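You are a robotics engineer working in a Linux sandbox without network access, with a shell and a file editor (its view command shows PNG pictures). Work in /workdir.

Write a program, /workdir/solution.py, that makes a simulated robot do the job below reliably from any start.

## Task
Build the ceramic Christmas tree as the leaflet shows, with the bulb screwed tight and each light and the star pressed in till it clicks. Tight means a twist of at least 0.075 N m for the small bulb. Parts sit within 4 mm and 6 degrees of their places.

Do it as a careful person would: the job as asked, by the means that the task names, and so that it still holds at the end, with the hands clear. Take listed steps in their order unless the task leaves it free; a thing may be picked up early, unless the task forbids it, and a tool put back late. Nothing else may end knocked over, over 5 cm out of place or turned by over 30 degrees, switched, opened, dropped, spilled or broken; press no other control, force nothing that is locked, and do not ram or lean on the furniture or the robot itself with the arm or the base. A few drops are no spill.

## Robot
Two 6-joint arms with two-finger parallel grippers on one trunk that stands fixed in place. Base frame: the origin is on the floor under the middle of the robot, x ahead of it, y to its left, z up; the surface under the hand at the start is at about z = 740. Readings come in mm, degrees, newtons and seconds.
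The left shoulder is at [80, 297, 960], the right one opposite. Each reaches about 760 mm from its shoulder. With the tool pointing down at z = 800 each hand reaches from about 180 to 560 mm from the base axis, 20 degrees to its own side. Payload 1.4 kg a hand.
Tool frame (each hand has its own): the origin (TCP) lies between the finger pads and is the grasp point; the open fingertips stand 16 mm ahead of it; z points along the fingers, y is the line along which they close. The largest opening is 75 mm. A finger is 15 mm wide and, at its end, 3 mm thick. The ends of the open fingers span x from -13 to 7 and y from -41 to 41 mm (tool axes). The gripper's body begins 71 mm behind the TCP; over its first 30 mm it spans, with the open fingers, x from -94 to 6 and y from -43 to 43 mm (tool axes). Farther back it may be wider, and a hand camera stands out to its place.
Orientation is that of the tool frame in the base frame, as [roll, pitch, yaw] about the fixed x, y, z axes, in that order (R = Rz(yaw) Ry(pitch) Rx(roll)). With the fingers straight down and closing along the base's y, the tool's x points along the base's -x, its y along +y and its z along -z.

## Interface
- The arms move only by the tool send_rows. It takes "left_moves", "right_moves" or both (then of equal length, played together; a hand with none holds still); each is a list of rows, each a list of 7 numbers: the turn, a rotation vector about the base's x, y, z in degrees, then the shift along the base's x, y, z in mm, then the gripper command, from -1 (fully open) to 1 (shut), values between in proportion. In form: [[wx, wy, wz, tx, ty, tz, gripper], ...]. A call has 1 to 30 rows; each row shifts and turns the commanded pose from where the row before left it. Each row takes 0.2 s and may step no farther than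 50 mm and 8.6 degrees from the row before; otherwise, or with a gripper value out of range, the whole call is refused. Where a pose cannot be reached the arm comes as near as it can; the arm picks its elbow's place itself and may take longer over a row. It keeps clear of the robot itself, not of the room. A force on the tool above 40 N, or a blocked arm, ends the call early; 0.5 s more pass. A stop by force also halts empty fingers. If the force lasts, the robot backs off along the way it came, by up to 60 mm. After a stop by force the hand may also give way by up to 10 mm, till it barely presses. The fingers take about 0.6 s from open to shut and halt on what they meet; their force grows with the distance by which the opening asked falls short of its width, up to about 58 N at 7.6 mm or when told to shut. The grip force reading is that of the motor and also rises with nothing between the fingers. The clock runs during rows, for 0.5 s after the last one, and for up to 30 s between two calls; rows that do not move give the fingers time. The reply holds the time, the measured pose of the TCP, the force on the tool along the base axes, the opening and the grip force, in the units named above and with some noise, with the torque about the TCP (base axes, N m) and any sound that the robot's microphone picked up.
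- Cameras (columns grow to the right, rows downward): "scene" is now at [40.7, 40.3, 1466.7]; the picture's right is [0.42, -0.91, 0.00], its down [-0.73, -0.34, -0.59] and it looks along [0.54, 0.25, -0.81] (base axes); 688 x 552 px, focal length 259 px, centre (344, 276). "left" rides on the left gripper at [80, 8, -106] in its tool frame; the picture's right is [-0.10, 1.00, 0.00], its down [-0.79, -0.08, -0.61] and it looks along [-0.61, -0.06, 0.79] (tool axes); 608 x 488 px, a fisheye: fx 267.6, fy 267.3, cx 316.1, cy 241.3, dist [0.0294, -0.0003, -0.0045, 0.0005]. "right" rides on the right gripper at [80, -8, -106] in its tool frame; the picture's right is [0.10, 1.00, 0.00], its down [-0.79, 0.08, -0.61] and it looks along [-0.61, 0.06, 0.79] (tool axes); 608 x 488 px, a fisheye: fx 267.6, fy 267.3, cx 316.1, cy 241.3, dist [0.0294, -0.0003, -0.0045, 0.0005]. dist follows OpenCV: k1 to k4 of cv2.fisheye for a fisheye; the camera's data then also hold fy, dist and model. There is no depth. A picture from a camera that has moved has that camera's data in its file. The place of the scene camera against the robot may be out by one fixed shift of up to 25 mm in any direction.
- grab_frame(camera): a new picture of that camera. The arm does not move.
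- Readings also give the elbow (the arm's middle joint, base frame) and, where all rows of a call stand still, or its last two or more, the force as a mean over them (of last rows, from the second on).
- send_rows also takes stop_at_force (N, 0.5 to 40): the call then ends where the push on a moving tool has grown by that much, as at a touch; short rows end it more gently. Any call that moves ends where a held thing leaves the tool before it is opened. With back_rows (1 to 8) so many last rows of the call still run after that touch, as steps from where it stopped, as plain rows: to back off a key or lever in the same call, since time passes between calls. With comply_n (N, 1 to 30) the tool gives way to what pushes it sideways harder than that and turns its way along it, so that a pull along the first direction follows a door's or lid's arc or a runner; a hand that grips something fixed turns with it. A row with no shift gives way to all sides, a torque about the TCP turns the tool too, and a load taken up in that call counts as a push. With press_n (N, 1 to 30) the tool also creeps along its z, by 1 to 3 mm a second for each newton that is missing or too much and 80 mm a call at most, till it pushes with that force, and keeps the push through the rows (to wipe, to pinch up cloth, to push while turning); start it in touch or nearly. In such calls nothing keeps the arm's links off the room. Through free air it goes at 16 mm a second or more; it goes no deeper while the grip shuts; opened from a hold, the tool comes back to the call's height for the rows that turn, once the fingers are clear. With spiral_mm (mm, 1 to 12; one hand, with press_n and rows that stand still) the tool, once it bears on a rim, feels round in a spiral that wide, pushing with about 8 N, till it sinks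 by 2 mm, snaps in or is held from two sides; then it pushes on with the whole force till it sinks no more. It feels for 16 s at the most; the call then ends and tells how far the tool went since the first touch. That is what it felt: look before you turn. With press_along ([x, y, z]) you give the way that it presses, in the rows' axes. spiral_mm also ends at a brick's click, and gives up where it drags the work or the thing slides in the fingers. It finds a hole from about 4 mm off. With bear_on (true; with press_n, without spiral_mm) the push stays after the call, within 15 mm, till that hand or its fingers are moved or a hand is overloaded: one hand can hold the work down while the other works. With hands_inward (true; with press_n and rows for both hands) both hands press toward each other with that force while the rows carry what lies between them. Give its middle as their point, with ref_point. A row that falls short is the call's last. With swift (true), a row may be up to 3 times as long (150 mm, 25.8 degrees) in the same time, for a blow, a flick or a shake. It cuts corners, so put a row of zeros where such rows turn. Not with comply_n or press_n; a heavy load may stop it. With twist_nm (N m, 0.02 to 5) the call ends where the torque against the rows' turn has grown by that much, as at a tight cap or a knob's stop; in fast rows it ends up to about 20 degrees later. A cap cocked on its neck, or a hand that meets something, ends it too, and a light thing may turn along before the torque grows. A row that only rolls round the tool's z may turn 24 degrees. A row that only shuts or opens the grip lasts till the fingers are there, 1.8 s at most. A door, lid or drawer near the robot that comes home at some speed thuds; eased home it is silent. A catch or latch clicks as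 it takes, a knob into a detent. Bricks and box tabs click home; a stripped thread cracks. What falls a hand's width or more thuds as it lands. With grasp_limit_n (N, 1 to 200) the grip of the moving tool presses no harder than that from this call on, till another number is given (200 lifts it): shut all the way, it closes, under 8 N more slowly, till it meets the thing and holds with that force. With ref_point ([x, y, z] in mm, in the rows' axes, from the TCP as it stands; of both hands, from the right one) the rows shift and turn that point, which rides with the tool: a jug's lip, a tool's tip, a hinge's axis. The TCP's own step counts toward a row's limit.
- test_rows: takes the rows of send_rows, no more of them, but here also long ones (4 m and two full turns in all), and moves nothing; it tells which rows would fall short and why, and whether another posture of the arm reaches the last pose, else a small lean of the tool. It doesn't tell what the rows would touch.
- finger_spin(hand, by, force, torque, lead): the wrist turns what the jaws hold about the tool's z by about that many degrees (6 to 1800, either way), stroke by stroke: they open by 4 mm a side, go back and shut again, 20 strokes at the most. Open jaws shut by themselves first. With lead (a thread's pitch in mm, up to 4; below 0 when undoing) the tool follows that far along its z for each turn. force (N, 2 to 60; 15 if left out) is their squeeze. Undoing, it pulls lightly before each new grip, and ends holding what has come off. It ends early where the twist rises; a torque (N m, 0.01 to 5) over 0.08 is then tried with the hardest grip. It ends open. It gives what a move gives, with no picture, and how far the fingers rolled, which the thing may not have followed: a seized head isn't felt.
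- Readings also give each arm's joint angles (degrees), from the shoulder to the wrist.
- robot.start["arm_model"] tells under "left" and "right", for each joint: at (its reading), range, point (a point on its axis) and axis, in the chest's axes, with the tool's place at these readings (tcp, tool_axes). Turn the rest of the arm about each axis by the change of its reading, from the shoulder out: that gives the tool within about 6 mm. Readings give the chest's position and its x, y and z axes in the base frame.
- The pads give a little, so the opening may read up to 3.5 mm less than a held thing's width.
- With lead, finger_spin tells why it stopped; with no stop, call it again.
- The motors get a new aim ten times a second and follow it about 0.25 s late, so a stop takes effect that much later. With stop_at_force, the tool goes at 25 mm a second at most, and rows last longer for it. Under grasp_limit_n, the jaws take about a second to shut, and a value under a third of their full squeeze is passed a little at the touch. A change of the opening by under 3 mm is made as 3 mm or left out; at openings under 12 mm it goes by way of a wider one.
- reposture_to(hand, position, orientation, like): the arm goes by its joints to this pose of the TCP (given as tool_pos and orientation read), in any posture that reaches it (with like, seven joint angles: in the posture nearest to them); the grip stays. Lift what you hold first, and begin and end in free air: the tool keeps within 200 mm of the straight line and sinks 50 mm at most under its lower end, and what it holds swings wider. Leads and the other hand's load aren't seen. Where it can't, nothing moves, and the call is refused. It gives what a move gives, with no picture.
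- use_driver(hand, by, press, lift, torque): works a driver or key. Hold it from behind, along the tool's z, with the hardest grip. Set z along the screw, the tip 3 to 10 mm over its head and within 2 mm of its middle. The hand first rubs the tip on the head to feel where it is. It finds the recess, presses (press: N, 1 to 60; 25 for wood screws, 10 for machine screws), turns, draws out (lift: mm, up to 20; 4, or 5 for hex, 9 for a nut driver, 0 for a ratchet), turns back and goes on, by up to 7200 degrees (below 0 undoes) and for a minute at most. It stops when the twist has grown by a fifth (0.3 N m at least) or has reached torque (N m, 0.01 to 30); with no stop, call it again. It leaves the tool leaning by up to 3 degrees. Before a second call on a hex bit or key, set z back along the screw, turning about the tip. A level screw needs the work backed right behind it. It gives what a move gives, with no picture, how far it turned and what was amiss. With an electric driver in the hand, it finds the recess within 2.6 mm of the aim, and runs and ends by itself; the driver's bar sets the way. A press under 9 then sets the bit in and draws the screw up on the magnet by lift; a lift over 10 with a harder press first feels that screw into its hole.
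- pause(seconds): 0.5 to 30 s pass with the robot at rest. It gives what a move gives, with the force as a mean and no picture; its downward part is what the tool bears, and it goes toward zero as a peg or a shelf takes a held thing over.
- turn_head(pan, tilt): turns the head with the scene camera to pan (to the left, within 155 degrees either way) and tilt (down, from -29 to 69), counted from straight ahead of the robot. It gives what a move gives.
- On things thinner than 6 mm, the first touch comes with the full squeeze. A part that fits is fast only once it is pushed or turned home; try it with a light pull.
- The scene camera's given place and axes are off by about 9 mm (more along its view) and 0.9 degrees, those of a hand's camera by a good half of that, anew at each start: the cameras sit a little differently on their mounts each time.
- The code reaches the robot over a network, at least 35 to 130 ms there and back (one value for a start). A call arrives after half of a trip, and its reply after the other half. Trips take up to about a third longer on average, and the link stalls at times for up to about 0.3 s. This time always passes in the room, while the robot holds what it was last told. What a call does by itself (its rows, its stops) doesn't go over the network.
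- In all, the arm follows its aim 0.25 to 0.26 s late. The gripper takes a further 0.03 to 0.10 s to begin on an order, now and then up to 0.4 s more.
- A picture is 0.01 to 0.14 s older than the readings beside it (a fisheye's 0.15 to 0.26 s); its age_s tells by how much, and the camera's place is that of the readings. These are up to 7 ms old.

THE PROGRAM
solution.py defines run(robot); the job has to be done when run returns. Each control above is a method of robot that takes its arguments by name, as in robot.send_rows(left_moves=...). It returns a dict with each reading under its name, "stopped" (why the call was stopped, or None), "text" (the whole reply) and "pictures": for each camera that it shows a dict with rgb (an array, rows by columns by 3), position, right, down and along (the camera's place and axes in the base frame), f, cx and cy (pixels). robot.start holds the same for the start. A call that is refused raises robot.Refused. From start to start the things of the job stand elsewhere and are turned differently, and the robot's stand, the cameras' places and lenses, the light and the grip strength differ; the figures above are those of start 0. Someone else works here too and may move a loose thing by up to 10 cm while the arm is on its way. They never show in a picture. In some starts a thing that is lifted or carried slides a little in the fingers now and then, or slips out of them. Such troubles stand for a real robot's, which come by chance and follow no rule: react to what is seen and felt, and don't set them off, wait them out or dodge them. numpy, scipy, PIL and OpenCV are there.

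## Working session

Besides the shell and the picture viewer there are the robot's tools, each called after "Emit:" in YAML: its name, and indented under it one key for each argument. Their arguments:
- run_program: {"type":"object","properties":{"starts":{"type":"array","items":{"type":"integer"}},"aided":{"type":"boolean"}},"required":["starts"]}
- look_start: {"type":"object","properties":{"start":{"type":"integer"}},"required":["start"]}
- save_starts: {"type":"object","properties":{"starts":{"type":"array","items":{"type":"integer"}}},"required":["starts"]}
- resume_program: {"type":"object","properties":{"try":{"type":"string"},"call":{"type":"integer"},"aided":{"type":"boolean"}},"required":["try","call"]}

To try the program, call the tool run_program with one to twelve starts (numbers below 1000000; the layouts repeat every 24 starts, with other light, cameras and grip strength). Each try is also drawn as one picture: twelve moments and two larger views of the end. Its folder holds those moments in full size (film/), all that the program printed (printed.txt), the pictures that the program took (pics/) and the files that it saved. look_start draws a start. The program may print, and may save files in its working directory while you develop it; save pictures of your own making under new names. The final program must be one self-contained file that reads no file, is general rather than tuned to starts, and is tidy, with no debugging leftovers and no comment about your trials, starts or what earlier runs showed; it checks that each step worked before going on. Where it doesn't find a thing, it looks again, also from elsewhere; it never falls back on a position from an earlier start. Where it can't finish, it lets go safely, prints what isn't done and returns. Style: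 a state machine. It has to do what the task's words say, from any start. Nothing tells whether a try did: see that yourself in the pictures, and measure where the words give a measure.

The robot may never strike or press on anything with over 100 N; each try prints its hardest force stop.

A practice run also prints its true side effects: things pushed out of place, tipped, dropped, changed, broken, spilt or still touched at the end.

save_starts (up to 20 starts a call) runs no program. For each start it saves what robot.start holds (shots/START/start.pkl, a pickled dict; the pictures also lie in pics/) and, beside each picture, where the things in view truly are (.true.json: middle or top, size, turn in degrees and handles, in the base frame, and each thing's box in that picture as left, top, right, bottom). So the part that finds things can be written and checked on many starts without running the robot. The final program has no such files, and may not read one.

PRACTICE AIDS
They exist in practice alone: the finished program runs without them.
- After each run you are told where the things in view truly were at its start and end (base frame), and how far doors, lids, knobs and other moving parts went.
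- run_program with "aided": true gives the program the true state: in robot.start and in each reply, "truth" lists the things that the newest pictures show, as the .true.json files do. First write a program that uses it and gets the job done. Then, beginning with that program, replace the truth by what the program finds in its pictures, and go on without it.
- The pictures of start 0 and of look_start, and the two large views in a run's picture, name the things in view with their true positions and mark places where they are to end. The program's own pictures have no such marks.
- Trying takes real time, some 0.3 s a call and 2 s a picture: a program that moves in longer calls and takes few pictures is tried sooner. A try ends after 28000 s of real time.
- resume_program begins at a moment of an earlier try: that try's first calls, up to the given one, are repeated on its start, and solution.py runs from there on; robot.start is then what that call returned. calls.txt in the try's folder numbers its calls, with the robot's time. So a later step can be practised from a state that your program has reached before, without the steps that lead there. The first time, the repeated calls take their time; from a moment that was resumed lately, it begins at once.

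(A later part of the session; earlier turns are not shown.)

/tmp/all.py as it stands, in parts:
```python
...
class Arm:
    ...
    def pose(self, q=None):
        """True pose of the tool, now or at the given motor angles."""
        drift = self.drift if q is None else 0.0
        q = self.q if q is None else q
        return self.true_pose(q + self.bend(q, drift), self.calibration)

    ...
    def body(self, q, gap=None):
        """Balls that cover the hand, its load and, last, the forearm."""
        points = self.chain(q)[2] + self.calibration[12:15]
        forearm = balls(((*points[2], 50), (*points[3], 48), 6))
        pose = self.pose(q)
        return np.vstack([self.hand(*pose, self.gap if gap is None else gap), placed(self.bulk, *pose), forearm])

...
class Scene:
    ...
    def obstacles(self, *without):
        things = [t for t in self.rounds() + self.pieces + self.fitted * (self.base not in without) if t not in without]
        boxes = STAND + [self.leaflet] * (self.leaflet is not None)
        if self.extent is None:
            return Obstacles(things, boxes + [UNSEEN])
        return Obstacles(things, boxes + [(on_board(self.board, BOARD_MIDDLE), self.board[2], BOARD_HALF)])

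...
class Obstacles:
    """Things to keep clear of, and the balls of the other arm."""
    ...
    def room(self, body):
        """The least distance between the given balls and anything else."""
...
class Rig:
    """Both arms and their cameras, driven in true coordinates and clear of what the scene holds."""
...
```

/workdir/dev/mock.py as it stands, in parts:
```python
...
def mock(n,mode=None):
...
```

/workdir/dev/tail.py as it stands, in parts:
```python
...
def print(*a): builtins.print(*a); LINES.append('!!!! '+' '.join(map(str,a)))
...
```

```bash
cd /workdir/dev; cat src/55_plan.py src/30_rig.py
```

```text
# ---------------------------------------------------------------- planning

Grasp = collections.namedtuple("Grasp", "arm yaw pitch gap slide", defaults=[0.0])
Stroke = collections.namedtuple("Stroke", "arm pose pull")
# Pitches of the right hand as it sets a piece in upright. The higher tiers leave less room beside the left hand.
SETTING_PITCHES = {"bulb": (55,), "red": (55, 65, 50), "yellow": (55, 65, 50), "blue": (65,), "star": (55,)}
HOLDING_PITCH = 25
RISE = 45.0


def fits(arm, pose, gap, obstacles, rise=RISE, spare=3.0):
    """Whether an arm can come straight down on a pose, with room to spare. With under none, a finger may brush."""
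    position, rotation = pose
    if np.linalg.norm(position - rotation @ [44, 0, 240] - arm.foot) > 600:
        return False
    hand = arm.hand(position + 4 * UP, rotation, gap)
    hand[2 * len(FINGER):, 3] += max(2 * spare, 4 - spare)
    if obstacles.room(hand) < spare:
        return False
    low = arm.solve(position, rotation, spare=max(spare + 1, 1.5))
    high = None if low is None else arm.solve(position + rise * UP, rotation, low, spare=max(spare + 1, 1.5))
    return high is not None and min(obstacles.room(arm.body(high, gap)), obstacles.room(arm.body(low)[-6:])) > 8


def holding(thing, grasp):
    """A grasp with its heading counted from that of the piece as it would lie: the fingers pull it square."""
    if isinstance(thing, Tier):
        return grasp
    if not thing.lying:
        return grasp._replace(yaw=0, pitch=grasp.pitch - 90)
    return grasp._replace(yaw=90 * round((grasp.yaw - thing.yaw) / 90))


def laying(laid, hold):
    """Pose of the tool that lays a piece down."""
    position, rotation = laid.grasp(laid.yaw + hold.yaw, max(hold.pitch, -35), hold.slide)
    return position + (1.0 + 0.3 * max(-35 - hold.pitch, 0)) * UP, rotation


class Planner:
    """Chooses grasps and places."""

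    def __init__(self, scene, left, right):
        self.scene, self.left, self.right = scene, left, right

    def workable(self, thing, grasps, obstacles, spare=3.0):
        """Those grasps that have room and have not failed on a thing that lay just so."""
        failed = [grasp for place, grasp in self.scene.failures if apart(place, thing.middle) < 10]
        for grasp in grasps:
            if not any(grasp.arm is old.arm and grasp.pitch == old.pitch and abs(wrap(grasp.yaw - old.yaw)) < 10
                       for old in failed):
                if fits(grasp.arm, thing.grasp(grasp.yaw, grasp.pitch, grasp.slide), grasp.gap, obstacles, spare=spare):
                    yield grasp

    def for_setting(self, piece, obstacles):
        """A grasp with which the right hand can set the piece in, or None."""
        pitches, gap = SETTING_PITCHES[piece.kind], piece.width + 17
        if piece.lying:
            ways = [(piece.yaw, pitch - 90 + 18 * (piece.axes[2, 2] > 0.2)) for pitch in pitches if pitch >= 55]
        elif piece.kind == "star":
            ways = [(piece.yaw + way + skew, pitches[0]) for skew in either_way(15, 30) for way in (0, 180)]
            gap = 40
        else:
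            ways = [(bearing(piece.foot - self.right.foot) + side, pitch)
                    for pitch in pitches for side in either_way(25, 50, 75)]
        return next(self.workable(piece, [Grasp(self.right, *way, gap) for way in ways], obstacles), None)

    def for_moving(self, piece, obstacles, easy=False):
        """Grasps with which the piece can be lifted and laid down, the better first."""
        arms = sorted((self.left, self.right), key=lambda arm: apart(arm.foot, piece.foot))
        width, pitches = piece.width, (10, 25, -10, 35, 45, -25, -35)

        def lengthwise(gap, skews=(0,), slides=(0,), pitches=pitches):
            return [Grasp(arm, piece.yaw + way + skew, pitch, gap + 0.2 * abs(skew), slide) for skew in skews
                    for slide in slides for pitch in pitches for arm in arms for way in (0, 180)]

        if not piece.lying:
            sideways = [Grasp(arm, bearing(piece.foot - arm.foot) + side, pitch, 28)
                        for arm in arms for pitch in (50, 45) for side in either_way(25, 50, 75)]
            yield from self.workable(piece, sideways, obstacles)
            return
        yield from self.workable(piece, lengthwise(width + 17) + lengthwise(width + 10, either_way(15)), obstacles)
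        if not easy and piece.kind != "star":
            endwise = lengthwise(piece.length - 2, (90,), pitches=(*pitches, 50))
            askew = lengthwise(width + 10, either_way(15, 30), either_way(7), (*pitches, 50))
            by_peg = lengthwise(13, either_way(15), (-14,)) * (piece.kind in COLOURS)
            for spare in (3.0, 1.0, -1.5):
                yield from self.workable(piece, endwise + askew + by_peg, obstacles, spare)

    def resting_places(self, piece, obstacles, ready=True):
        """The piece laid in free places: ready for the right hand to set it in, or else just easy to take again."""
        for place in self.scene.places():
            if obstacles.room(np.array([[*place[:2], place[2] + 48, 0]])) > 44:
                yaws = bearing(place - self.right.foot) + np.array([-90, 90, -70, 70, -105, 105])
                for yaw in yaws if ready else range(0, 360, 90):
                    laid = Piece.laid(piece.kind, place, yaw, place[2])
                    if between(placed(laid.bulk(), laid.foot, laid.axes), obstacles.balls) > 24:
                        if self.for_setting(laid, obstacles) if ready else any(self.for_moving(laid, obstacles, True)):
                            yield laid

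    def place_for(self, piece, grasps, later=()):
        """One of the grasps, and a place to lay the piece that stays handy once the later things stand. Or None.

        The last few places that are ready for setting are kept for pieces that are due at once.
        """
        now = self.scene.obstacles(piece)
        then = now.plus(later)
        ready = list(self.resting_places(piece, then))
        aside = (laid for laid in self.resting_places(piece, then, False)
                 if all(apart(laid.middle, other.middle) > 60 for other in [piece, *ready]))
        scarce = later and len({tuple(laid.middle.round()) for laid in ready}) < 4
        for places in (aside, ready) if scarce else (ready, aside):
            for grasp in grasps:
                places, fresh = itertools.tee(places)
                for laid in fresh:
                    if fits(grasp.arm, laying(laid, grasp), grasp.gap, now):
                        return grasp, laid
        return None

    def detour(self, piece, later=()):
        """A grasp on a piece and a better place for it, or None."""
        grasps = itertools.islice(self.for_moving(piece, self.scene.obstacles(piece)), 8)
        holds = {holding(piece, grasp): grasp for grasp in list(grasps)[::-1]}
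        choice = holds and self.place_for(piece, list(holds)[::-1], later)
        return (holds[choice[0]], choice[1]) if choice else None

    def stroke(self, piece):
        """How shut fingers, laid flat on a piece that lies too far off to be taken, can roll it nearer. Or None."""
        obstacles = self.scene.obstacles(piece)
        arm = min((self.left, self.right), key=lambda arm: apart(arm.foot, piece.middle))
        out = heading(bearing(piece.middle - arm.foot))
        for beyond, pitch, spin in itertools.product((24, 19, 14, 9), (55, 60), (90, -90)):
            rotation = attitude(bearing(out), pitch) @ turn([0, 0, spin])
            position, pull = piece.middle + beyond * out - rotation @ [3, 0, 16], -1.4 * beyond * out
            if apart(arm.foot, piece.middle) > 650 and all(
                    fits(arm, (at, rotation), 0, obstacles, spare=0.5) for at in (position, position + pull)):
                return Stroke(arm, (position, rotation), pull)
        return None

    def hindered(self, piece, later):
        """Whether a piece had better be moved before the later things stand."""
        now = self.scene.obstacles(piece)
        then = now.plus(later)
        best = list(itertools.islice(self.for_moving(piece, now), 1))
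        return not (self.for_setting(piece, then) or any(self.for_moving(piece, then, easy=True))
                    or any(self.workable(piece, best, then)))

    def for_carrying(self, tier, foot, yaw, pitches=(20, 30, 10, 40, 50), slide=0.0, spare=3.0):
        """A grasp on a tier or the base, and a heading near yaw at which it can be set on a place. Or None."""
        arm, goal = self.left, copy.copy(tier)
        goal.foot, obstacles = foot, self.scene.obstacles(tier)
        grasps = [Grasp(arm, bearing(tier.foot - arm.foot) + side, pitch, 75, slide)
                  for pitch in pitches for side in either_way(20, 45)]
        for grasp in self.workable(tier, grasps, obstacles, spare):
            for side in either_way(20, 40, 60):
                if fits(arm, goal.grasp(yaw + side, grasp.pitch, slide), 60, obstacles, 75, spare):
                    return grasp, yaw + side
        return None

    def for_drawing(self, tier):
        """A grasp on a far tier, a heading, and a free place nearer to the arm on which to set it. Or None."""
        obstacles, out = self.scene.obstacles(tier), bearing(tier.foot - self.left.foot)
        rim = np.array([[*((tier.ring + 7) * heading(a) + 25 * UP), 0] for a in range(0, 360, 20)])
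        for spare, back, side in itertools.product((3.0, 0.5), (130, 100, 70, 40), either_way(30)):
            place = np.r_[(tier.foot - back * heading(out + side))[:2], TABLE]
            if obstacles.room(rim + [*place, 0]) > 15:
                carry = self.for_carrying(tier, place, out, (55, 60, 65, 70, 74, 78), 2.0, spare)
                if carry:
                    return *carry, place
        return None

    def station(self, place, obstacles):
        """Bearing from a tree at this place on which the right hand can set in all lights and the star, or None."""
        for station in bearing(self.right.foot - place) + np.array(either_way(10, 20, 30)):
            poses = [(self.left, np.r_[place[:2], 820], attitude(bearing(place - self.left.foot)))]
            for tier in self.scene.tiers:
                ghost = tier.at(place)
                mouth = ghost.foot + tier.mouth * UP + tier.ring * heading(station)
                poses += [(self.left, *ghost.grasp(station + 90 + turn_by, HOLDING_PITCH))
                          for turn_by in (0, 360 / tier.count)]
                poses += [(self.right, *Piece.stood(tier.colour, mouth).grasp(station + 180, pitch))
                          for pitch in SETTING_PITCHES[tier.colour][:2]]
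            star = Piece.stood("star", ghost.foot + ghost.height * UP)
            poses.append((self.right, *star.grasp(station + 180, SETTING_PITCHES["star"][0])))
            if all(fits(arm, pose, 60, obstacles, 32) for arm, *pose in poses):
                return station
        return None

    def site(self):
        """The nearest place for the base at which both arms can do all their work, and its station. Or None."""
        scene, base = self.scene, self.scene.base
        fixed = scene.obstacles(base, *[piece for piece in scene.pieces if piece.kind != "star"])

        def cost(place):
            return apart(place, base.foot) + 40 * len(self.in_the_way(place))

        for step, margin in ((12, 1.0), (7, 0.4)):
            grid = [base.foot + [x, y, 0] for x in np.arange(-28, 15) * step for y in np.arange(-28, 23) * step]
            for place in sorted((place for place in grid if apart(place, base.foot) < 250), key=cost):
                moved = margin * (apart(place, base.foot) > 1)
                rim = np.array([[*place[:2], 790, 0]]) + [[*(85 * heading(a)), 0] for a in range(0, 360, 15)]
                near, far = apart(place, self.left.foot), apart(place, self.right.foot)
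                if 320 + 10 * moved < near < 470 - 15 * moved and far < 660 - 15 * moved:
                    if not moved or min(fixed.room(rim - [0, 0, 28, 0]), fixed.room(rim) - 10) > 15 * margin:
                        station = self.station(place, fixed)
                        if station is not None:
                            return place, station
        return None

    def in_the_way(self, place):
        """The pieces that the base would come near on its way to a place."""
        start = self.scene.base.foot
        way = np.linspace(start, place, 8)[:, :2]
        return [piece for piece in self.scene.pieces if apart(place, start) > 1
                and cdist(way, placed(piece.bulk(), piece.foot, piece.axes)[:, :2]).min() < 90]


# ---------------------------------------------------------------- motion

class Trouble(Exception):
    """A step went wrong in a way that a new attempt may mend."""


class Moved(Trouble):
    """A thing was seen to lie otherwise than was planned for."""


Push = collections.namedtuple("Push", "start lag point by")


class Rig:
    """Both arms and their cameras, driven in true coordinates and clear of what the scene holds."""

    def __init__(self, robot, scene):
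        self.robot, self.scene, self.clicked = robot, scene, False
        self.left, self.right = Arm("left", robot.start), Arm("right", robot.start)
        self.arms = (self.left, self.right)

    def other(self, arm):
        return self.right if arm is self.left else self.left

    def call(self, control, **arguments):
        """Use one of the robot's controls and take in the reply."""
        try:
            reply = getattr(self.robot, control)(**arguments)
        except self.robot.Refused as refusal:
            raise Trouble(f"{control} was refused: {refusal}")
        if "left_tool_pos" in reply:
            for arm in self.arms:
                arm.read(reply)
        self.clicked |= any("heard" in line and ("snap" in line or "click" in line)
                            for line in reply["text"].splitlines())
        return reply

    def look(self, arm):
        return View(self.call("grab_frame", camera=arm.name)["pictures"][arm.name], arm)

    def send(self, arm, aims, still, **options):
        """Lead the arm's aim through joint angles, one row each. Returns why it was stopped, or None."""
        poses = [arm.forward(q) for q in [arm.aim, *aims]]
        rows = [[*map(float, turn_of(b[1] @ a[1].T)), *map(float, b[0] - a[0]), arm.grip]
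                for a, b in zip(poses, poses[1:] + poses[-1:] * still)]
        for first in range(0, len(rows), 30):
            reply = self.call("send_rows", **{arm.name + "_moves": rows[first:first + 30]}, **options)
            if reply["stopped"] or "out of reach" in reply["text"]:
                arm.aim, arm.push = arm.q.copy(), None
                return reply["stopped"] or "out of reach"
        arm.aim = np.array([arm.aim, *aims][-1])
        return None

    def play(self, arm, aims, still=2, **options):
        """The same, but an arm that has met something goes back the way it came, and any stop is trouble."""
        way = [arm.aim, *aims]
        fault = self.send(arm, aims, still, **options)
        if fault:
            passed = way[:np.argmin([np.linalg.norm(q - arm.q) for q in way])][::-1]
            if passed and "left the tool" not in fault:
                self.send(arm, self.steps(arm, arm.q, passed[0], 15.0) + passed[1:], 2)
            raise Trouble(f"the {arm.name} arm was stopped: {fault}")

    @staticmethod
    def steps(arm, a, b, speed, ease=1.0):
        """Joint angles from a to b, in steps of at most speed mm that shrink toward the end with an ease over 1."""
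        count = 1
        while True:
            path = [b + (a - b) * (1 - k / count) ** ease for k in range(count + 1)]
            poses = [arm.forward(q) for q in path]
            worst = max(max(np.linalg.norm(u[0] - v[0]) / speed,
                            np.linalg.norm(turn_of(u[1] @ v[1].T)) / min(8.0, speed / 3))
                        for u, v in zip(poses, poses[1:]))
            if worst <= 1:
                return path[1:]
            count = max(count + 1, int(count * worst))

    def lead(self, arm, angles, sides, speed, still=2, ease=1.0):
        """Bring the motors through the given angles, aiming past each by its lag to that side and for the load."""
        aims = [arm.aim]
        for k, (q, side) in enumerate(zip(angles, sides)):
            goal = q + np.where(side > 0, arm.lag[1], arm.lag[-1]) * np.abs(side)
            goal += arm.torques(q, arm.weight * UP) / STIFFNESS
            aims += self.steps(arm, aims[-1], goal, speed, ease if k == len(angles) - 1 else 1.0)
        self.play(arm, aims[1:], still)

    def follow(self, arm, angles, speed, still=2, ease=1.0):
        sides = [np.clip((b - a) / DEAD_BAND, -1, 1) for a, b in zip([arm.q, *angles], angles)]
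        self.lead(arm, angles, sides, speed, still, ease)

    @staticmethod
    def track(arm, poses, q):
        """Motor angles along true poses that follow each other closely."""
        angles = []
        for position, rotation in poses:
            q = arm.solve(position, rotation, q)
            if q is None:
                raise Trouble(f"a pose lies out of the {arm.name} arm's reach")
            angles.append(q)
        return angles

    def shift(self, arm, by, speed=12.0):
        """Move the tool along a straight line, which at the end of its reach bends toward the arm's foot."""
        position, rotation = arm.pose()
        ways = [by + back * unit(np.r_[(arm.foot - position)[:2], 0]) for back in (0, 8, 20, 40)]
        by = next((way for way in ways if arm.solve(position + way, rotation, arm.q) is not None), by)
        shares = np.linspace(0, 1, 2 + int(np.linalg.norm(by) / 15))[1:]
        self.follow(arm, self.track(arm, [(position + k * by, rotation) for k in shares], arm.q), speed, 1)

    def descend(self, arm, position, rotation, drop, speed=8.0, free=True):
        """Come straight down on a pose. Each joint arrives from the same side every time, which makes it exact.

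        Where the tool ends in free air, what it falls short by is learnt as the joints' lag.
        """
        heights = np.linspace(drop, 0, 2 + int(drop / 15))
        angles = self.track(arm, [(position + h * UP, rotation) for h in heights], arm.q)
        side = np.where(angles[-1] - angles[-2] < -0.5 * DEAD_BAND, -1, 1)
        angles = [q - 1.5 * side * DEAD_BAND * h / drop for q, h in zip(angles, heights)]
        self.lead(arm, angles[:1] + angles, [-side] + [side] * len(heights), speed)
        if free:
            for way, lag in arm.lag.items():
                lag += np.where(side == way, 0.4 * np.clip(angles[-1] - arm.q, -1, 1), 0)

    def drive(self, arm, point, stages, speed=10.0):
        """Go through stages of a shift from where the push began and a downward force on a point of the tool.

        The aim runs ahead by what motors and links give under that force, so the tool keeps its line and its lean.
        """
        if arm.push is None:
            arm.push = Push(arm.q.copy(), arm.aim - arm.q, point, np.zeros(3))
        position, rotation = arm.pose(arm.push.start)
        aims = [arm.aim]
        for by, force in stages:
            begin, q = self.track(arm, [(position, rotation), (position + by, rotation)], arm.push.start)
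            goal = arm.push.start + arm.push.lag + q - begin
            goal += arm.torques(q, -force * UP, point) * (1 / STIFFNESS + YIELD)
            aims += self.steps(arm, aims[-1], goal, speed if force > 5 or not force else 4.0)
        arm.push = arm.push._replace(by=np.array(by))
        self.play(arm, aims[1:], 1)

    def press(self, arm, force, point=PAD):
        """Bear down on a point of the tool just where it has come to stand."""
        arm.push = Push(arm.q - YIELD * (arm.aim - arm.q) * STIFFNESS, 0.0, point, np.zeros(3))
        self.drive(arm, point, [(np.zeros(3), force)])

    def ease(self, arm):
        """Take a push off."""
        if arm.push:
            self.drive(arm, arm.push.point, [(arm.push.by, 0)], 15.0)
        arm.push = None

    def jaws(self, arm, gap, force=200.0):
        """Open or shut the fingers to a gap, pressing no harder than force. Returns the gap reached."""
        arm.grip = float(np.clip(1 - gap / 37.5, -1, 1))
        self.play(arm, [], 4, grasp_limit_n=force)
        return arm.gap

    def route(self, arm, goal, obstacles):
        """Joint angles by way of which the arm comes clear to a goal, or None."""
        nodes = [arm.q, goal]
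        for q in nodes[:2]:
            position, rotation = arm.pose(q)
            inward = unit(np.r_[(arm.foot - position)[:2], 0])
            nodes += [arm.solve(position + up * UP + back * inward, rotation, q)
                      for up, back in ((50, 0), (40, 60), (130, 20), (110, 130), (230, 90))]
            nodes.append(np.r_[q[0], self.rest(arm)[1:]])
        nodes = [q for q in nodes if q is not None]
        bodies = [arm.body(q) for q in nodes]
        rooms = [obstacles.room(body) for body in bodies[:2]]

        def length(a, b):
            return np.linalg.norm((a - b)[:, :3], axis=1).max()

        def clear(i, j):
            for share in np.linspace(1, 0, 2 + int(length(bodies[i], bodies[j]) / 15), endpoint=False):
                body = arm.body(nodes[i] + share * (nodes[j] - nodes[i]))
                needed = min(25, *[room - 3 + 0.1 * length(body, end) for room, end in zip(rooms, bodies)])
                if obstacles.room(body) < needed:
                    return False
            return True

        queue, reached = [(0.0, 0.0, [0])], set()
        while queue:
            _, cost, path = heapq.heappop(queue)
            if path[-1] in reached or (len(path) > 1 and not clear(*path[-2:])):
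                continue
            if path[-1] == 1:
                return [nodes[k] for k in path[1:]]
            reached.add(path[-1])
            for k in set(range(len(nodes))) - reached:
                further = cost + 20 + length(bodies[path[-1]], bodies[k])
                heapq.heappush(queue, (further + length(bodies[k], bodies[1]), further, path + [k]))
        return None

    @staticmethod
    def rest(arm):
        """Motor angles at which the arm is out of the other's way."""
        yaw = 35 * arm.side
        return arm.solve(np.r_[arm.foot[:2], 1010] + 250 * heading(yaw), attitude(yaw, 15))

    def park(self, arm):
        self.go(arm, self.rest(arm), insist=False)

    def reset(self, arm):
        self.park(arm)
        self.pin(arm)

    def pin(self, arm):
        """Give the arm its aim outright: a stop or a spin leaves it unknown where exactly the aim lies."""
        position, rotation = arm.forward(arm.aim)
        self.call("reposture_to", hand=arm.name, position=position.tolist(),
                  orientation=Rotation.from_matrix(rotation).as_euler("xyz", degrees=True).tolist(),
                  like=np.insert(arm.aim, 2, 0).tolist())

    def make_way(self, arm, angles):
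        """Park the other arm if it stands where this one is to be."""
        other = self.other(arm)
        if min(between_arms(arm.body(q), other.body(other.q)) for q in angles) < 25:
            self.park(other)

    def go(self, arm, goal, insist=True):
        """Travel to the given motor angles. To insist is to park the other arm where that is needed."""
        other = self.other(arm)
        obstacles = self.scene.obstacles(arm.held, other.held if insist else None)
        if insist:
            self.make_way(arm, [goal])
        path = self.route(arm, goal, obstacles.plus(arm=other.body(other.q)))
        if path is None and insist:
            self.park(other)
            path = self.route(arm, goal, obstacles.plus(arm=other.body(other.q)))
        if path is None:
            raise Trouble(f"the {arm.name} arm finds no clear way")
        self.follow(arm, path, 30.0 if arm.weight else 45.0, 5, ease=1.8)

    def hover(self, arm, pose, rise, insist=True):
        """Travel to a place straight above a pose."""
        self.go(arm, self.track(arm, [(pose[0] + rise * UP, pose[1])], arm.home)[0], insist)

    def vantages(self, arm, target, distances, yaws=either_way(25, 50, 80), pitches=(15, 30, 0, 45)):
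        """Motor angles at which the camera has a free view of a target below the fingers."""
        obstacles = self.scene.obstacles(arm.held)
        screens = Obstacles(obstacles.things, [])
        for distance, yaw, pitch in itertools.product(distances, yaws, pitches):
            rotation = attitude(bearing(target - arm.foot) + yaw, pitch)
            camera = target - distance * unit(rotation @ [-0.22, 0, 1])
            q = arm.solve(camera - rotation @ arm.mount()[0], rotation, spare=7)
            if q is not None and obstacles.room(arm.body(q)) > 25:
                if screens.room(balls(((*camera, 0), (*(target + 70 * unit(camera - target)), 0), 15))) > 0:
                    yield q

    def view(self, arm, target, distances, **choice):
        """A picture of a target, or None where no vantage is free."""
        for q in self.vantages(arm, np.asarray(target, float), distances, **choice):
            self.go(arm, q)
            return self.look(arm)
        return None
```

```bash
cd /workdir/dev; cat src/10_geometry.py src/20_arm.py src/28_things.py mock.py
```

```text
import collections
import copy
import heapq
import itertools

import cv2
import numpy as np
from scipy.spatial.distance import cdist
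from scipy.spatial.transform import Rotation

# ---------------------------------------------------------------- geometry

UP = np.array([0.0, 0.0, 1.0])
TABLE = 740.0


def turn(vector):
    """Rotation matrix of a rotation vector in degrees."""
    return cv2.Rodrigues(np.radians(np.asarray(vector, float)))[0]


def turn_of(matrix):
    """Rotation vector, in degrees, of a rotation matrix."""
    return Rotation.from_matrix(matrix).as_rotvec(degrees=True)


def unit(v):
    v = np.asarray(v, float)
    return v / np.linalg.norm(v, axis=-1, keepdims=True)


def cross(a, b):
    return np.array([a[1] * b[2] - a[2] * b[1], a[2] * b[0] - a[0] * b[2], a[0] * b[1] - a[1] * b[0]])


def heading(degrees):
    return np.array([np.cos(np.radians(degrees)), np.sin(np.radians(degrees)), 0.0])


def bearing(v):
    return float(np.degrees(np.arctan2(v[1], v[0])))


def apart(a, b):
    """Distance between two places as seen from above."""
    return float(np.hypot(a[0] - b[0], a[1] - b[1]))


def wrap(angle, period=360.0):
    return (angle + period / 2) % period - period / 2


def either_way(*sizes):
    return [0] + [sign * size for size in sizes for sign in (1, -1)]


def frame_along(axis):
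    """Some rotation whose z is the given axis."""
    axis = unit(axis)
    x = unit(cross(np.eye(3)[np.argmin(np.abs(axis))], axis))
    return np.array([x, cross(axis, x), axis]).T


def attitude(yaw, pitch=0.0, roll=0.0):
    """Tool rotation: fingers down, leaned toward the heading yaw by pitch, the camera trailing."""
    return turn([0, 0, yaw]) @ turn([0, -pitch, 0]) @ turn([roll, 0, 0]) @ np.diag([-1.0, 1.0, -1.0])


def least_squares(residual, x, step, rounds=5):
    """Gauss-Newton with forward differences of the given steps."""
    x = np.array(x, float)
    for _ in range(rounds):
        r = residual(x)
        jac = np.array([residual(x + e) - r for e in np.diag(step)]).T
        x = x - step * np.linalg.lstsq(jac, r, rcond=None)[0]
    return x, residual(x)


# ---------------------------------------------------------------- arms

JOINTS = [0, 1, 3, 4, 5, 6]
STRAIGHT = 17.0  # degrees at which the elbow is all but straight
DEAD_BAND = np.array([0.05, 0.2, 0.15, 0.45, 0.45, 0.45])  # degrees by which friction holds each joint back
PLAY = np.array([0.07, 0.0, 0.0, 0.03, 0.09, 0.08])  # degrees of backlash behind each motor
STIFFNESS = np.array([6.5, 6.5, 6.5, 0.21, 0.18, 0.18])  # N m a degree between aim and motor
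SAG = np.array([0.0, 0.045, 0.0, 0.42, 1.1, 0.0])  # degrees a N m between motor and link, under the arm's weight
YIELD = np.array([0.02, 0.02, 0.02, 0.85, 1.5, 0.0])  # the same under a load on the tool
# Calibration: joint offsets, camera shift and turn on its mount, shift and lean of the arm's foot.
SPREAD = np.array([2.5, 2.5, 2.5, 2.5, 2.5, 2.5, 6, 6, 6, 1.5, 1.5, 1.5, 10, 10, 5, 1, 1])
PAD = np.array([0.0, 0.0, 10.0])


def balls(*chains):
    """Balls as rows of x, y, z and radius, from chains given by their first ball, last ball and count."""
    return np.concatenate([np.linspace(first, last, count) for first, last, count in chains])


NO_BALLS = np.zeros((0, 4))
FINGER = balls(((5, 1.5, 15, 1.5), (-5, 1.5, 15, 1.5), 3),
               ((5, 1, 7, 1), (5, 1, -70, 1), 9), ((5, 4, 7, 1), (5, 21, -65, 1), 9),
               ((-11, 1, 8, 1), (-92, 1, -68, 1), 13), ((-11, 3.5, 8, 1), (-92, 12, -68, 1), 13),
               ((-8, 6, -15, 5), (-30, 10, -60, 10), 4), ((-45, 7, -50, 7), (-65, 7, -65, 7), 2))
HAND = balls(((-10, -38, -85, 14), (-10, 38, -85, 14), 5), ((-78, -38, -85, 14), (-78, 38, -85, 14), 5),
             ((-44, 0, -105, 42), (-44, 0, -240, 48), 5), ((-10, 0, -115, 6), (65, 0, -113, 10), 7))


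class Arm:
    """Kinematics of one arm, both as its motors read it and as it truly stands."""

    def __init__(self, name, start):
        self.name, self.side = name, 1 if name == "left" else -1
        model, chest = start["arm_model"][name], np.array(start["chest position"], float)
        self.home = np.array(model["at"], float)[JOINTS]
        self.limits = np.array(model["range"], float)[JOINTS]
        self.points = np.array(model["point"], float)[JOINTS] + chest
        self.axes = unit(np.array(model["axis"], float)[JOINTS])
        self.tcp = np.array(model["tcp"], float) + chest
        self.tool = Rotation.from_matrix(np.array(model["tool_axes"]).T).as_matrix()
        self.foot = self.points[0]
        self.calibration, self.gains = np.zeros(17), None
        self.q, self.drift, self.grip = self.home.copy(), np.zeros(6), -1.0
        self.lag, self.push = {1: DEAD_BAND.copy(), -1: -DEAD_BAND}, None
        self.read(start)
        self.aim = self.q.copy()
        self.let_go()
        position, rotation = self.forward(self.q)
        picture = start["pictures"][name]
        self.lens_at = rotation.T @ (np.array(picture["position"]) - position)
        self.lens_axes = rotation.T @ picture_axes(picture)

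    def chain(self, q):
        rotation, shift, points, axes = np.eye(3), np.zeros(3), [], []
        for point, axis, angle in zip(self.points, self.axes, q - self.home):
            points.append(rotation @ point + shift)
            axes.append(rotation @ axis)
            step = turn(axis * angle)
            shift = shift + rotation @ (point - step @ point)
            rotation = rotation @ step
        return rotation @ self.tcp + shift, rotation @ self.tool, np.array(points), np.array(axes)

    def forward(self, q):
        return self.chain(q)[:2]

    def inverse(self, position, rotation, q):
        """Joint angles near q for a pose as read, and what is left of the error."""
        q, weight, left = np.array(q, float), np.array([1, 1, 1, 4, 4, 4.0]), []
        for _ in range(30):
            at, facing, points, axes = self.chain(q)
            miss = cv2.Rodrigues(rotation @ facing.T)[0][:, 0]
            error = np.r_[position - at, np.degrees(miss)] * weight
            left.append(np.linalg.norm(error))
            if left[-1] < 0.01 or (len(left) > 8 and left[-1] > 0.9 * left[-4]):
                break
            jac = np.vstack([np.radians(np.cross(axes, at - points).T), axes.T]) * weight[:, None]
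            step = np.linalg.solve(jac.T @ jac + (0.002 + 0.05 * min(left[-1], 20)) * np.eye(6), jac.T @ error)
            q = np.clip(q + step * min(1, 25 / np.abs(step).max()), *self.limits.T)
        return q, left[-1]

    def read(self, reply):
        """Take new readings, and from their change the side on which each joint's play lies."""
        self.force = np.array(reply[self.name + "_ft_force"], float)
        self.gap = float(reply[self.name + "_finger_gap"])
        rotation = Rotation.from_euler("xyz", reply[self.name + "_orientation"], degrees=True).as_matrix()
        rough = np.array(reply[self.name + "_joint angles"], float)[JOINTS]
        q = self.inverse(np.array(reply[self.name + "_tool_pos"], float), rotation, rough)[0]
        self.drift = np.clip(self.drift + np.where(np.abs(q - self.q) > 0.08, q - self.q, 0) / 0.12, -1, 1)
        self.q = q

    def torques(self, q, force, point=PAD):
        """What each joint has to give for a point of the tool to exert a force."""
        at, facing, points, axes = self.chain(q)
        return np.cross(axes, at + facing @ point - points) @ force / 1000

    def effort(self):
        """What each joint gives toward a push."""
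        return (self.aim - self.q) * STIFFNESS * bool(self.push)

    def bend(self, q, drift):
        """How far the links lie from the motors under their weight and that of the load, and by their play."""
        at, facing, points, axes = self.chain(q)
        centres = np.vstack([(points[1:5] + points[2:6]) / 2, at + facing @ [-38, 0, -105], at + facing @ PAD])
        weights = np.array([11.8, 8.8, 4.4, 3.9, 6.9, self.weight]) / 1000
        torque = np.zeros(6)
        for i in (1, 3, 4):
            torque[i] = axes[i] @ cross(UP, weights[i - 1:] @ (centres[i - 1:] - points[i]))
        return SAG * torque - PLAY * drift

    def true_pose(self, bent, calibration):
        position, rotation = self.forward(bent + calibration[:6])
        lean = turn([calibration[15], calibration[16], 0])
        return self.foot + lean @ (position - self.foot) + calibration[12:15], lean @ rotation

    def pose(self, q=None):
        """True pose of the tool, now or at the given motor angles."""
        drift = self.drift if q is None else 0.0
        q = self.q if q is None else q
        return self.true_pose(q + self.bend(q, drift), self.calibration)

    def where(self, point):
        """True place of a point of the tool."""
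        position, rotation = self.pose()
        return position + rotation @ point

    def mount(self, calibration=None):
        """True place and axes of the camera in the tool frame."""
        c = self.calibration if calibration is None else calibration
        return self.lens_at + c[6:9], turn(c[9:12]) @ self.lens_axes

    def solve(self, position, rotation, seed=None, spare=1.0):
        """Motor angles for a true pose, or None where it lies out of reach."""
        c = self.calibration
        lean = turn([c[15], c[16], 0]).T
        position = self.foot + lean @ (np.asarray(position, float) - c[12:15] - self.foot)
        bent, error = self.inverse(position, lean @ rotation, self.home if seed is None else seed)
        q = bent - c[:6]
        margin = min((q - self.limits[:, 0]).min(), (self.limits[:, 1] - q).min(), (q[2] - STRAIGHT) / 4)
        if error > 0.3 or margin < spare:
            return None
        return q - self.bend(q, 0.0)

    def hand(self, position, rotation, gap):
        """Balls that cover the hand at a pose."""
        finger = FINGER + [0, gap / 2, 0, 0]
        return placed(np.vstack([finger, finger * [1, -1, 1, 1], HAND, [*self.lens_at, 16]]), position, rotation)

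    def body(self, q, gap=None):
        """Balls that cover the hand, its load and, last, the forearm."""
        points = self.chain(q)[2] + self.calibration[12:15]
        forearm = balls(((*points[2], 50), (*points[3], 48), 6))
        pose = self.pose(q)
        return np.vstack([self.hand(*pose, self.gap if gap is None else gap), placed(self.bulk, *pose), forearm])

    def take_up(self, thing, hold):
        """Note that the hand holds a thing, and how that lies in it: the fingers have drawn it to their middle."""
        position, rotation = self.pose()
        self.held, self.hold, self.held_axes = thing, hold, rotation.T @ thing.axes
        self.held_at = rotation.T @ (thing.foot - position) - [0, rotation[:, 1] @ (thing.middle - position), 0]
        self.bulk, self.taken_from = placed(thing.bulk(), self.held_at, self.held_axes), thing.foot.copy()

    def holding_upright(self, foot, yaw):
        """Pose of the tool, at a heading, with which what it holds stands upright on a place."""
        down = -self.held_axes[:, 2]
        rotation = attitude(yaw, np.degrees(np.arctan2(down[0], down[2])))
        return foot - rotation @ self.held_at, rotation

    def let_go(self):
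        self.held, self.weight, self.bulk = None, 0.0, NO_BALLS


def placed(rows, position, rotation):
    return np.c_[rows[:, :3] @ rotation.T + position, rows[:, 3]]


def picture_axes(picture):
    return Rotation.from_matrix(np.array([picture["right"], picture["down"], picture["along"]]).T).as_matrix()


# ---------------------------------------------------------------- things

BOARD_TOP = 758.4
BOARD_HOLES = np.array([(40.0 * i, -34.0 * j, 0.0) for i in range(3) for j in range(6 - i)])
BOARD_MIDDLE, BOARD_HALF = np.array([55.0, -84.0, 0.0]), np.array([85.0, 105.0])
STAR_HOLE = np.array([120.0, -34.0, 0.0])
PEG_LENGTH = 11.5
COLOURS = ("red", "yellow", "blue")
NAMES = {"bulb": "bulb", "star": "star", **{colour: colour + " light" for colour in COLOURS}}


def on_board(board, points):
    """Points given from the board's first hole, in the base frame. A board is x, y and its turn."""
    return np.asarray(points, float) @ turn([0, 0, board[2]]).T + [board[0], board[1], BOARD_TOP]


def level_at(board, place, inset=0.0):
    """Height of what a thing lies on at a place: the board or the table."""
    local = (place - on_board(board, BOARD_MIDDLE)) @ turn([0, 0, board[2]])
    return BOARD_TOP if np.all(np.abs(local[:2]) < BOARD_HALF - inset) else TABLE


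class Piece:
    """A light, the bulb or the star: the end of its peg or cap, and its axes, z toward its tip."""

    def __init__(self, kind, foot, axes):
        self.kind, self.foot, self.axes = kind, np.array(foot, float), axes
        self.view, self.score, self.part, self.quality = None, 0.0, 0.0, 0.0
        self.shape, self.end, self.length, self.radius, self.waist, self.droop = FORMS.get(kind, FORMS["light"])
        self.colour, self.end_colour = {"bulb": ("cream", "gold"), "star": ("yellow",) * 2}.get(kind, (kind,) * 2)
        self.name, self.weight = NAMES[kind], 0.0

    @classmethod
    def laid(cls, kind, middle, yaw, level, on_edge=False):
        """A piece that lies on a level with its tip toward yaw. The star may also rest on two of its points."""
        piece = cls(kind, middle, np.eye(3))
        droop, height, roll = (-18.0, 16.9, 0) if on_edge else (piece.droop, piece.radius, 90)
        piece.axes = turn([0, 0, yaw]) @ turn([0, 90 + droop, 0]) @ turn([0, 0, roll])
        piece.foot = np.r_[middle[:2], level + height] - piece.waist * piece.axes[:, 2]
        return piece

    @classmethod
    def stood(cls, kind, mouth, yaw=0.0):
        """A piece that stands in a hole, which hides its peg."""
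        piece = cls(kind, mouth - PEG_LENGTH * UP, turn([0, 0, yaw]))
        piece.shape = piece.shape[1:]
        return piece

    @property
    def middle(self):
        return self.foot + self.waist * self.axes[:, 2]

    @property
    def lying(self):
        return bool(self.axes[2, 2] < 0.5)

    @property
    def yaw(self):
        return bearing(self.axes[:, 2 if self.lying else 0])

    @property
    def width(self):
        """Its size between the fingers: a star that lies flat is taken by two of its points."""
        return 39.0 if self.kind == "star" and abs(self.axes[2, 1]) > 0.5 else 2 * self.radius

    def grasp(self, yaw, pitch, slide=0.0):
        """Pose of the tool that takes it, slide mm toward its tip. Where it lies, the fingers go down to its level."""
        rotation, middle = attitude(yaw, pitch), self.middle + slide * self.axes[:, 2]
        if not self.lying:
            return middle - rotation @ ([0, 0, 10] if self.kind == "star" else [0.5, 0, 14]), rotation
        position = middle - rotation @ [np.clip(pitch / 5, 0, 6), 0, 16]
        position[2] = self.middle[2] - self.radius - (FINGER[:, :3] @ rotation[2] - FINGER[:, 3]).min()
        return position, rotation

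    def bulk(self):
        """Balls that cover it, in its own axes."""
        if self.kind == "star":
            return balls(((0, 0, 3, 3), (0, 0, 52, 5), 7), ((-16, 0, 41, 5), (16, 0, 41, 5), 5),
                         ((-10, 0, 23, 5), (10, 0, 23, 5), 2))
        return balls(((0, 0, 2, self.radius / 2), (0, 0, self.waist - 5, self.radius), 4),
                     ((0, 0, self.waist, self.radius), (0, 0, self.length - 3, self.radius / 2), 5))


# Shape, shape of the lower end, length, radius, where the fingers take it, and how far its tip hangs when it lies.
FORMS = {"light": (lathe(PEG, LIGHT_BODY), lathe(PEG, [*LIGHT_BODY[:2], (17, 5.85)]), 40.0, 5.85, 19.5, 0.0),
         "bulb": (lathe(BULB_GLASS), lathe(BULB_CAP), 51.0, 11.0, 26.0, 4.0),
         "star": (lathe(PEG, STAR_NECK) + [star_point(72 * k) for k in range(5)], lathe(PEG, STAR_NECK),
                  56.5, 3.5, 37.0, 2.0)}


class Tier:
    """The base or a tier of the tree: the middle of its foot and its axes, x toward its first socket."""

    def __init__(self, name, colour, count, ring, mouth, height, collar, shoulder, seat, weight):
        self.kind, self.name, self.colour, self.count, self.ring, self.mouth = "tier", name, colour, count, ring, mouth
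        self.height, self.collar, self.shoulder, self.seat, self.weight = height, collar, shoulder, seat, weight
        self.foot, self.axes, self.level, self.stacked, self.filled = None, np.eye(3), TABLE, False, []
        self.width = 2 * collar

    @property
    def yaw(self):
        return bearing(self.axes[:, 0])

    @property
    def middle(self):
        """Where the fingers take it."""
        return self.foot + UP * (self.height - (4 if self.collar > 10 else 7))

    def grasp(self, yaw, pitch, slide=0.0):
        """Pose of the tool that takes it, slide mm higher. Fingers that reach far out take it with their ends."""
        rotation = attitude(yaw, pitch)
        return self.middle + slide * UP - rotation @ (PAD + [0, 0, 4 * (pitch > 70)]), rotation

    def at(self, place, sockets=1):
        """A copy that stands in the tree at a place with all its lights; with more sockets it covers any turn."""
        ghost = copy.copy(self)
        ghost.foot, ghost.count = np.r_[place[:2], self.seat], self.count * sockets
        ghost.filled = range(ghost.count)
        return ghost

    def mouths(self):
        """Mouths of the sockets, in its own axes."""
        return np.array([self.ring * heading(360 * k / self.count) + self.mouth * UP for k in range(self.count)])

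    def socket(self, number):
        """Where the mouth of a socket lies."""
        return self.foot + self.axes @ self.mouths()[number]

    def fittings(self):
        """Balls that cover the sockets and the lights in them, in its own axes."""
        rows = [[*(mouth + rise * UP), radius] for k, mouth in enumerate(self.mouths())
                for rise, radius in [(-6, 9)] + [(4, 6), (12, 6), (19, 5), (25, 3.5)] * (k in self.filled)]
        return np.array(rows).reshape(-1, 4)

    def bulk(self):
        rim = [[*((self.ring - 18) * heading(a) + 12 * UP), 12] for a in range(0, 360, 20)]
        return np.vstack([rim, [0, 0, 15, 15], self.fittings()])

    def distance(self, points):
        """About how far points lie from its body and collar."""
        r, z = np.hypot(*(points - self.foot)[:, :2].T), points[:, 2] - self.foot[2]
        wide, narrow, low, high = self.ring - 6, self.shoulder, 24, self.height - (13 if self.collar > 10 else 22)
        slope = ((r - wide) * (high - low) + (z - low) * (wide - narrow)) / np.hypot(high - low, wide - narrow)
        body = np.maximum(np.maximum(r - wide, z - high), slope)
        return np.maximum(np.minimum(body, np.maximum(r - self.collar, z - self.height)), -z)


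class Scene:
    """What is known to stand on the table."""

    def __init__(self):
        self.board, self.leaflet, self.extent, self.pieces = None, None, None, []
        self.base = Tier("base", None, 0, 78.0, 0.0, 47.0, 27.0, 52.0, TABLE, 10.0)
        self.tiers = [Tier("large tier", "red", 6, 89.0, 23.2, 72.0, 25.0, 39.0, 775.0, 4.3),
                      Tier("middle tier", "yellow", 5, 67.0, 22.7, 66.0, 17.0, 31.0, 833.0, 2.5),
                      Tier("small tier", "blue", 4, 46.5, 21.4, 82.0, 9.3, 14.0, 885.0, 1.5)]
        self.fitted, self.failures = [], []

    @property
    def top(self):
        """The topmost tier of the tree so far, or the base."""
        return [self.base, *[tier for tier in self.tiers if tier.stacked]][-1]

    @property
    def next_tier(self):
        return next(tier for tier in self.tiers if not tier.stacked)

    def rounds(self):
        """The base and the tiers, as far as they have been found."""
        return [tier for tier in [self.base, *self.tiers] if tier.foot is not None]

    def loose(self, *kinds):
        return [piece for piece in self.pieces if piece.kind in kinds]

    def carry_along(self, tier):
        """The whole tree stands where this part of it does."""
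        for thing in [self.base, *[tier for tier in self.tiers if tier.stacked], *self.fitted]:
            thing.foot[:2] = tier.foot[:2]

    def obstacles(self, *without):
        things = [t for t in self.rounds() + self.pieces + self.fitted * (self.base not in without) if t not in without]
        boxes = STAND + [self.leaflet] * (self.leaflet is not None)
        if self.extent is None:
            return Obstacles(things, boxes + [UNSEEN])
        return Obstacles(things, boxes + [(on_board(self.board, BOARD_MIDDLE), self.board[2], BOARD_HALF)])

    def places(self):
        """Level places to lay a piece on: on the board first, then on the table among where things were seen."""
        places = list(on_board(self.board, [(x, y, 0) for x in (10, 55, 100) for y in (-150, -105, -60, -20)]))
        (near, right), (_, left) = self.extent
        table = [np.array([x, y, TABLE]) for x in np.arange(near + 20, 600, 45) for y in np.arange(right, left, 45)]
        table = [place for place in table if level_at(self.board, place, -35) == TABLE]
        return places + sorted(table, key=lambda place: apart(place, places[1]))


# Boxes that stand on the floor: the middle of the top, the turn and half the sides.
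STAND = [(np.array([0.0, 0.0, 925.0]), 0.0, np.array([135.0, 350.0])),
         (np.array([0.0, 0.0, 885.0]), 0.0, np.array([178.0, 450.0]))]
UNSEEN = (np.array([500.0, 200.0, 825.0]), 0.0, np.array([400.0, 700.0]))


class Obstacles:
    """Things to keep clear of, and the balls of the other arm."""

    def __init__(self, things, boxes, arm=NO_BALLS):
        self.things, self.boxes, self.arm = things, boxes, arm
        self.tiers = [t for t in things if isinstance(t, Tier)]
        self.balls = np.vstack([NO_BALLS] + [placed(t.fittings() if t in self.tiers else t.bulk(), t.foot, t.axes)
                                             for t in things])

    def plus(self, things=(), arm=NO_BALLS):
        return Obstacles([*self.things, *things], self.boxes, arm)

    def room(self, body):
        """The least distance between the given balls and anything else."""
        points = body[:, :3]
        distance = points[:, 2] - TABLE
        for top, yaw, half in self.boxes:
            local = (points - top) @ turn([0, 0, yaw])
            beyond = np.c_[np.abs(local[:, :2]) - half, local[:, 2]]
            outside = np.linalg.norm(np.maximum(beyond, 0), axis=1)
            distance = np.minimum(distance, outside + np.minimum(beyond.max(1), 0))
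        for tier in self.tiers:
            distance = np.minimum(distance, tier.distance(points))
        return min((distance - body[:, 3]).min(), between(body, self.balls), between_arms(body, self.arm))


def between(first, second):
    """The least distance between two sets of balls."""
    return (cdist(first[:, :3], second[:, :3]) - first[:, 3:] - second[:, 3]).min(initial=1000.0)


def between_arms(first, second):
    """The same for two arms, less the wide berth that wrists and forearms are given."""
    berth = np.maximum.outer(*[np.interp(body[:, 3], (43, 48), (0, 65)) for body in (first, second)])
    return (cdist(first[:, :3], second[:, :3]) - first[:, 3:] - second[:, 3] - berth).min(initial=1000.0)
# whole job against a kinematic mock: python3 mock.py LAYOUT... [flat|edge]
import lib,time,traceback
from plot import *
SC=pickle.load(open('/workdir/dev/scenes.pkl','rb')); G=lib.__dict__; M={}
def send(s,arm,aims,still,**o):
    M['calls']+=1+len(aims)//30; M['rows']+=len(aims)+still
    o=s.other(arm); ob=o.body(o.q)
    for q in aims[::2]+aims[-1:]:
        d=between_arms(arm.body(q),ob)
        if d<M['arm'][0]: M['arm']=(round(d),M['state'],arm.name)
    if aims: arm.aim=np.array(aims[-1]); arm.q=arm.aim-arm.torques(arm.aim,arm.weight*UP)/STIFFNESS
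Rig.send=send
def jaws(s,arm,gap,force=200):
    M['calls']+=1; arm.gap=gap if gap else M.pop('w',0); return arm.gap
Rig.jaws=jaws
def drive(s,arm,*a): M['calls']+=1; s.clicked=True
Rig.drive=drive; Rig.press=drive
def look(s,a): M['calls']+=1; return 1
Rig.look=look
Rig.call=lambda s,c,**k: dict(stopped='twist',text='')
_take=Hands.take
def take(s,t,g,**k): M['w']=t.width; return _take(s,t,g,**k)
Hands.take=take
_screw=Hands.screw
def screw(s,t): M['w']=21; return _screw(s,t)
Hands.screw=screw
_rake=Hands.rake
def rake(s,p,st): _rake(s,p,st); p.foot=p.foot+st.pull/2
Hands.rake=rake
Hands.offset=lambda s,mouths,marks:(mouths[0]-s.right.where(s.right.held_at),mouths)
G['find_again']=lambda *a:True; G['sight']=lambda v,c,sh,o,*a:(o,1.0); G['open_sockets']=lambda v,m,r:[m]; G['take_stock']=lambda *a:None
def mock(n,mode=None):
    sc,L,R=copy.deepcopy(SC[n]); b=Builder.__new__(Builder); b.scene=sc; b.left,b.right=L,R; b.planner=Planner(sc,L,R)
    b.rig=Rig.__new__(Rig); b.rig.scene=sc; b.rig.left,b.rig.right=b.rig.arms=(L,R); b.rig.clicked=False; b.hands=Hands(b.rig,sc)
    for a in (L,R): a.lag={1:np.zeros(6),-1:np.zeros(6)}; a.force=np.zeros(3); a.aim=a.q.copy()
    b.site=b.station=None; b.surveys=b.trims=0; b.troubles=[]; b.ready=b.tight=False
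    M.update(calls=0,rows=0,arm=(999,)); state='choose'; t0=time.time()
    while state and len(b.troubles)<4:
        if state=='star' and mode:
            s=sc.loose('star')[0]; l=Piece.laid('star',np.array([330,100,0]) if mode=='flat' else on_board(sc.board,[30,-90,0]),37*n,TABLE if mode=='flat' else BOARD_TOP,mode=='edge'); s.foot,s.axes=l.foot,l.axes; mode=None
        M['state']=state; state=b.step(state)
    print(n,'%.0fs'%(time.time()-t0),state,M['calls'],M['rows'],M['arm'],flush=True)
if __name__=='__main__':
    for n in sys.argv[1:]:
        try: mock(int(n.split(':')[0]),(n.split(':')+[None])[1])
        except Exception: traceback.print_exc()
```

```bash
cd /workdir/dev; cat > t.py <<'E'
from mock import *
import mock as mk
_go=Rig.go
def go(s,arm,goal,insist=True):
    try: _go(s,arm,goal,insist)
    except Trouble:
        ob=s.scene.obstacles(arm.held)
        print('FAIL',M['state'],arm.name,'from',arm.pose()[0],arm.q,'room',ob.room(arm.body(arm.q)),'to',arm.pose(goal)[0],ob.room(arm.body(goal)))
        for t in ob.things:
            r=Obstacles([t],[]).room(arm.body(arm.q))
            if r<30: print('   ',t.name,round(r,1),t.foot,t.yaw)
        traceback.print_stack(limit=5)
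        raise
Rig.go=go
mock(2,'flat')
E
python3 t.py 2>&1 | tail -50
```

```text
  File "/workdir/dev/mock.py", line 41, in mock
    M['state']=state; state=b.step(state)
  File "/tmp/all.py", line 1920, in step
    following = getattr(self, state)()
  File "/tmp/all.py", line 2198, in inspect
    if sight(hands.watch(model.foot, self.station), star.colour, model.shape, model.foot, 10, model.axes)[1] < 0.5:
  File "/tmp/all.py", line 1899, in watch
    rig.go(arm, q)
  File "/workdir/dev/t.py", line 12, in go
    traceback.print_stack(limit=5)
  File "/tmp/all.py", line 1920, in step
    following = getattr(self, state)()
  File "/tmp/all.py", line 2227, in recover
    self.rig.reset(arm)
  File "/tmp/all.py", line 899, in reset
    self.park(arm)
  File "/tmp/all.py", line 896, in park
    self.go(arm, self.rest(arm), insist=False)
  File "/workdir/dev/t.py", line 12, in go
    traceback.print_stack(limit=5)
FAIL inspect left from [ 486.07  172.35 1001.03] [ 18.84  34.24  55.15  78.71 110.12  56.63] room 27.770535079300732 to [ 435.24  238.41 1030.64] 64.97330498117398
    small tier 27.8 [489.81 176.47 885.  ] -142.0602198229214
inspect: the left arm finds no clear way
FAIL recover left from [ 478.23  173.89 1031.02] [ 18.94  34.87  46.96  86.26 110.03  56.58] room 28.645418365151535 to [ 264.67  443.48 1010.  ] 127.27630441664547
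    star 28.6 [489.81 176.47 955.5 ] -142.0602198229214
recover: the left arm finds no clear way
recover: a pose lies out of the left arm's reach
recover: a pose lies out of the left arm's reach
2 31s recover 724 5144 (-2, 'light', 'right')
```

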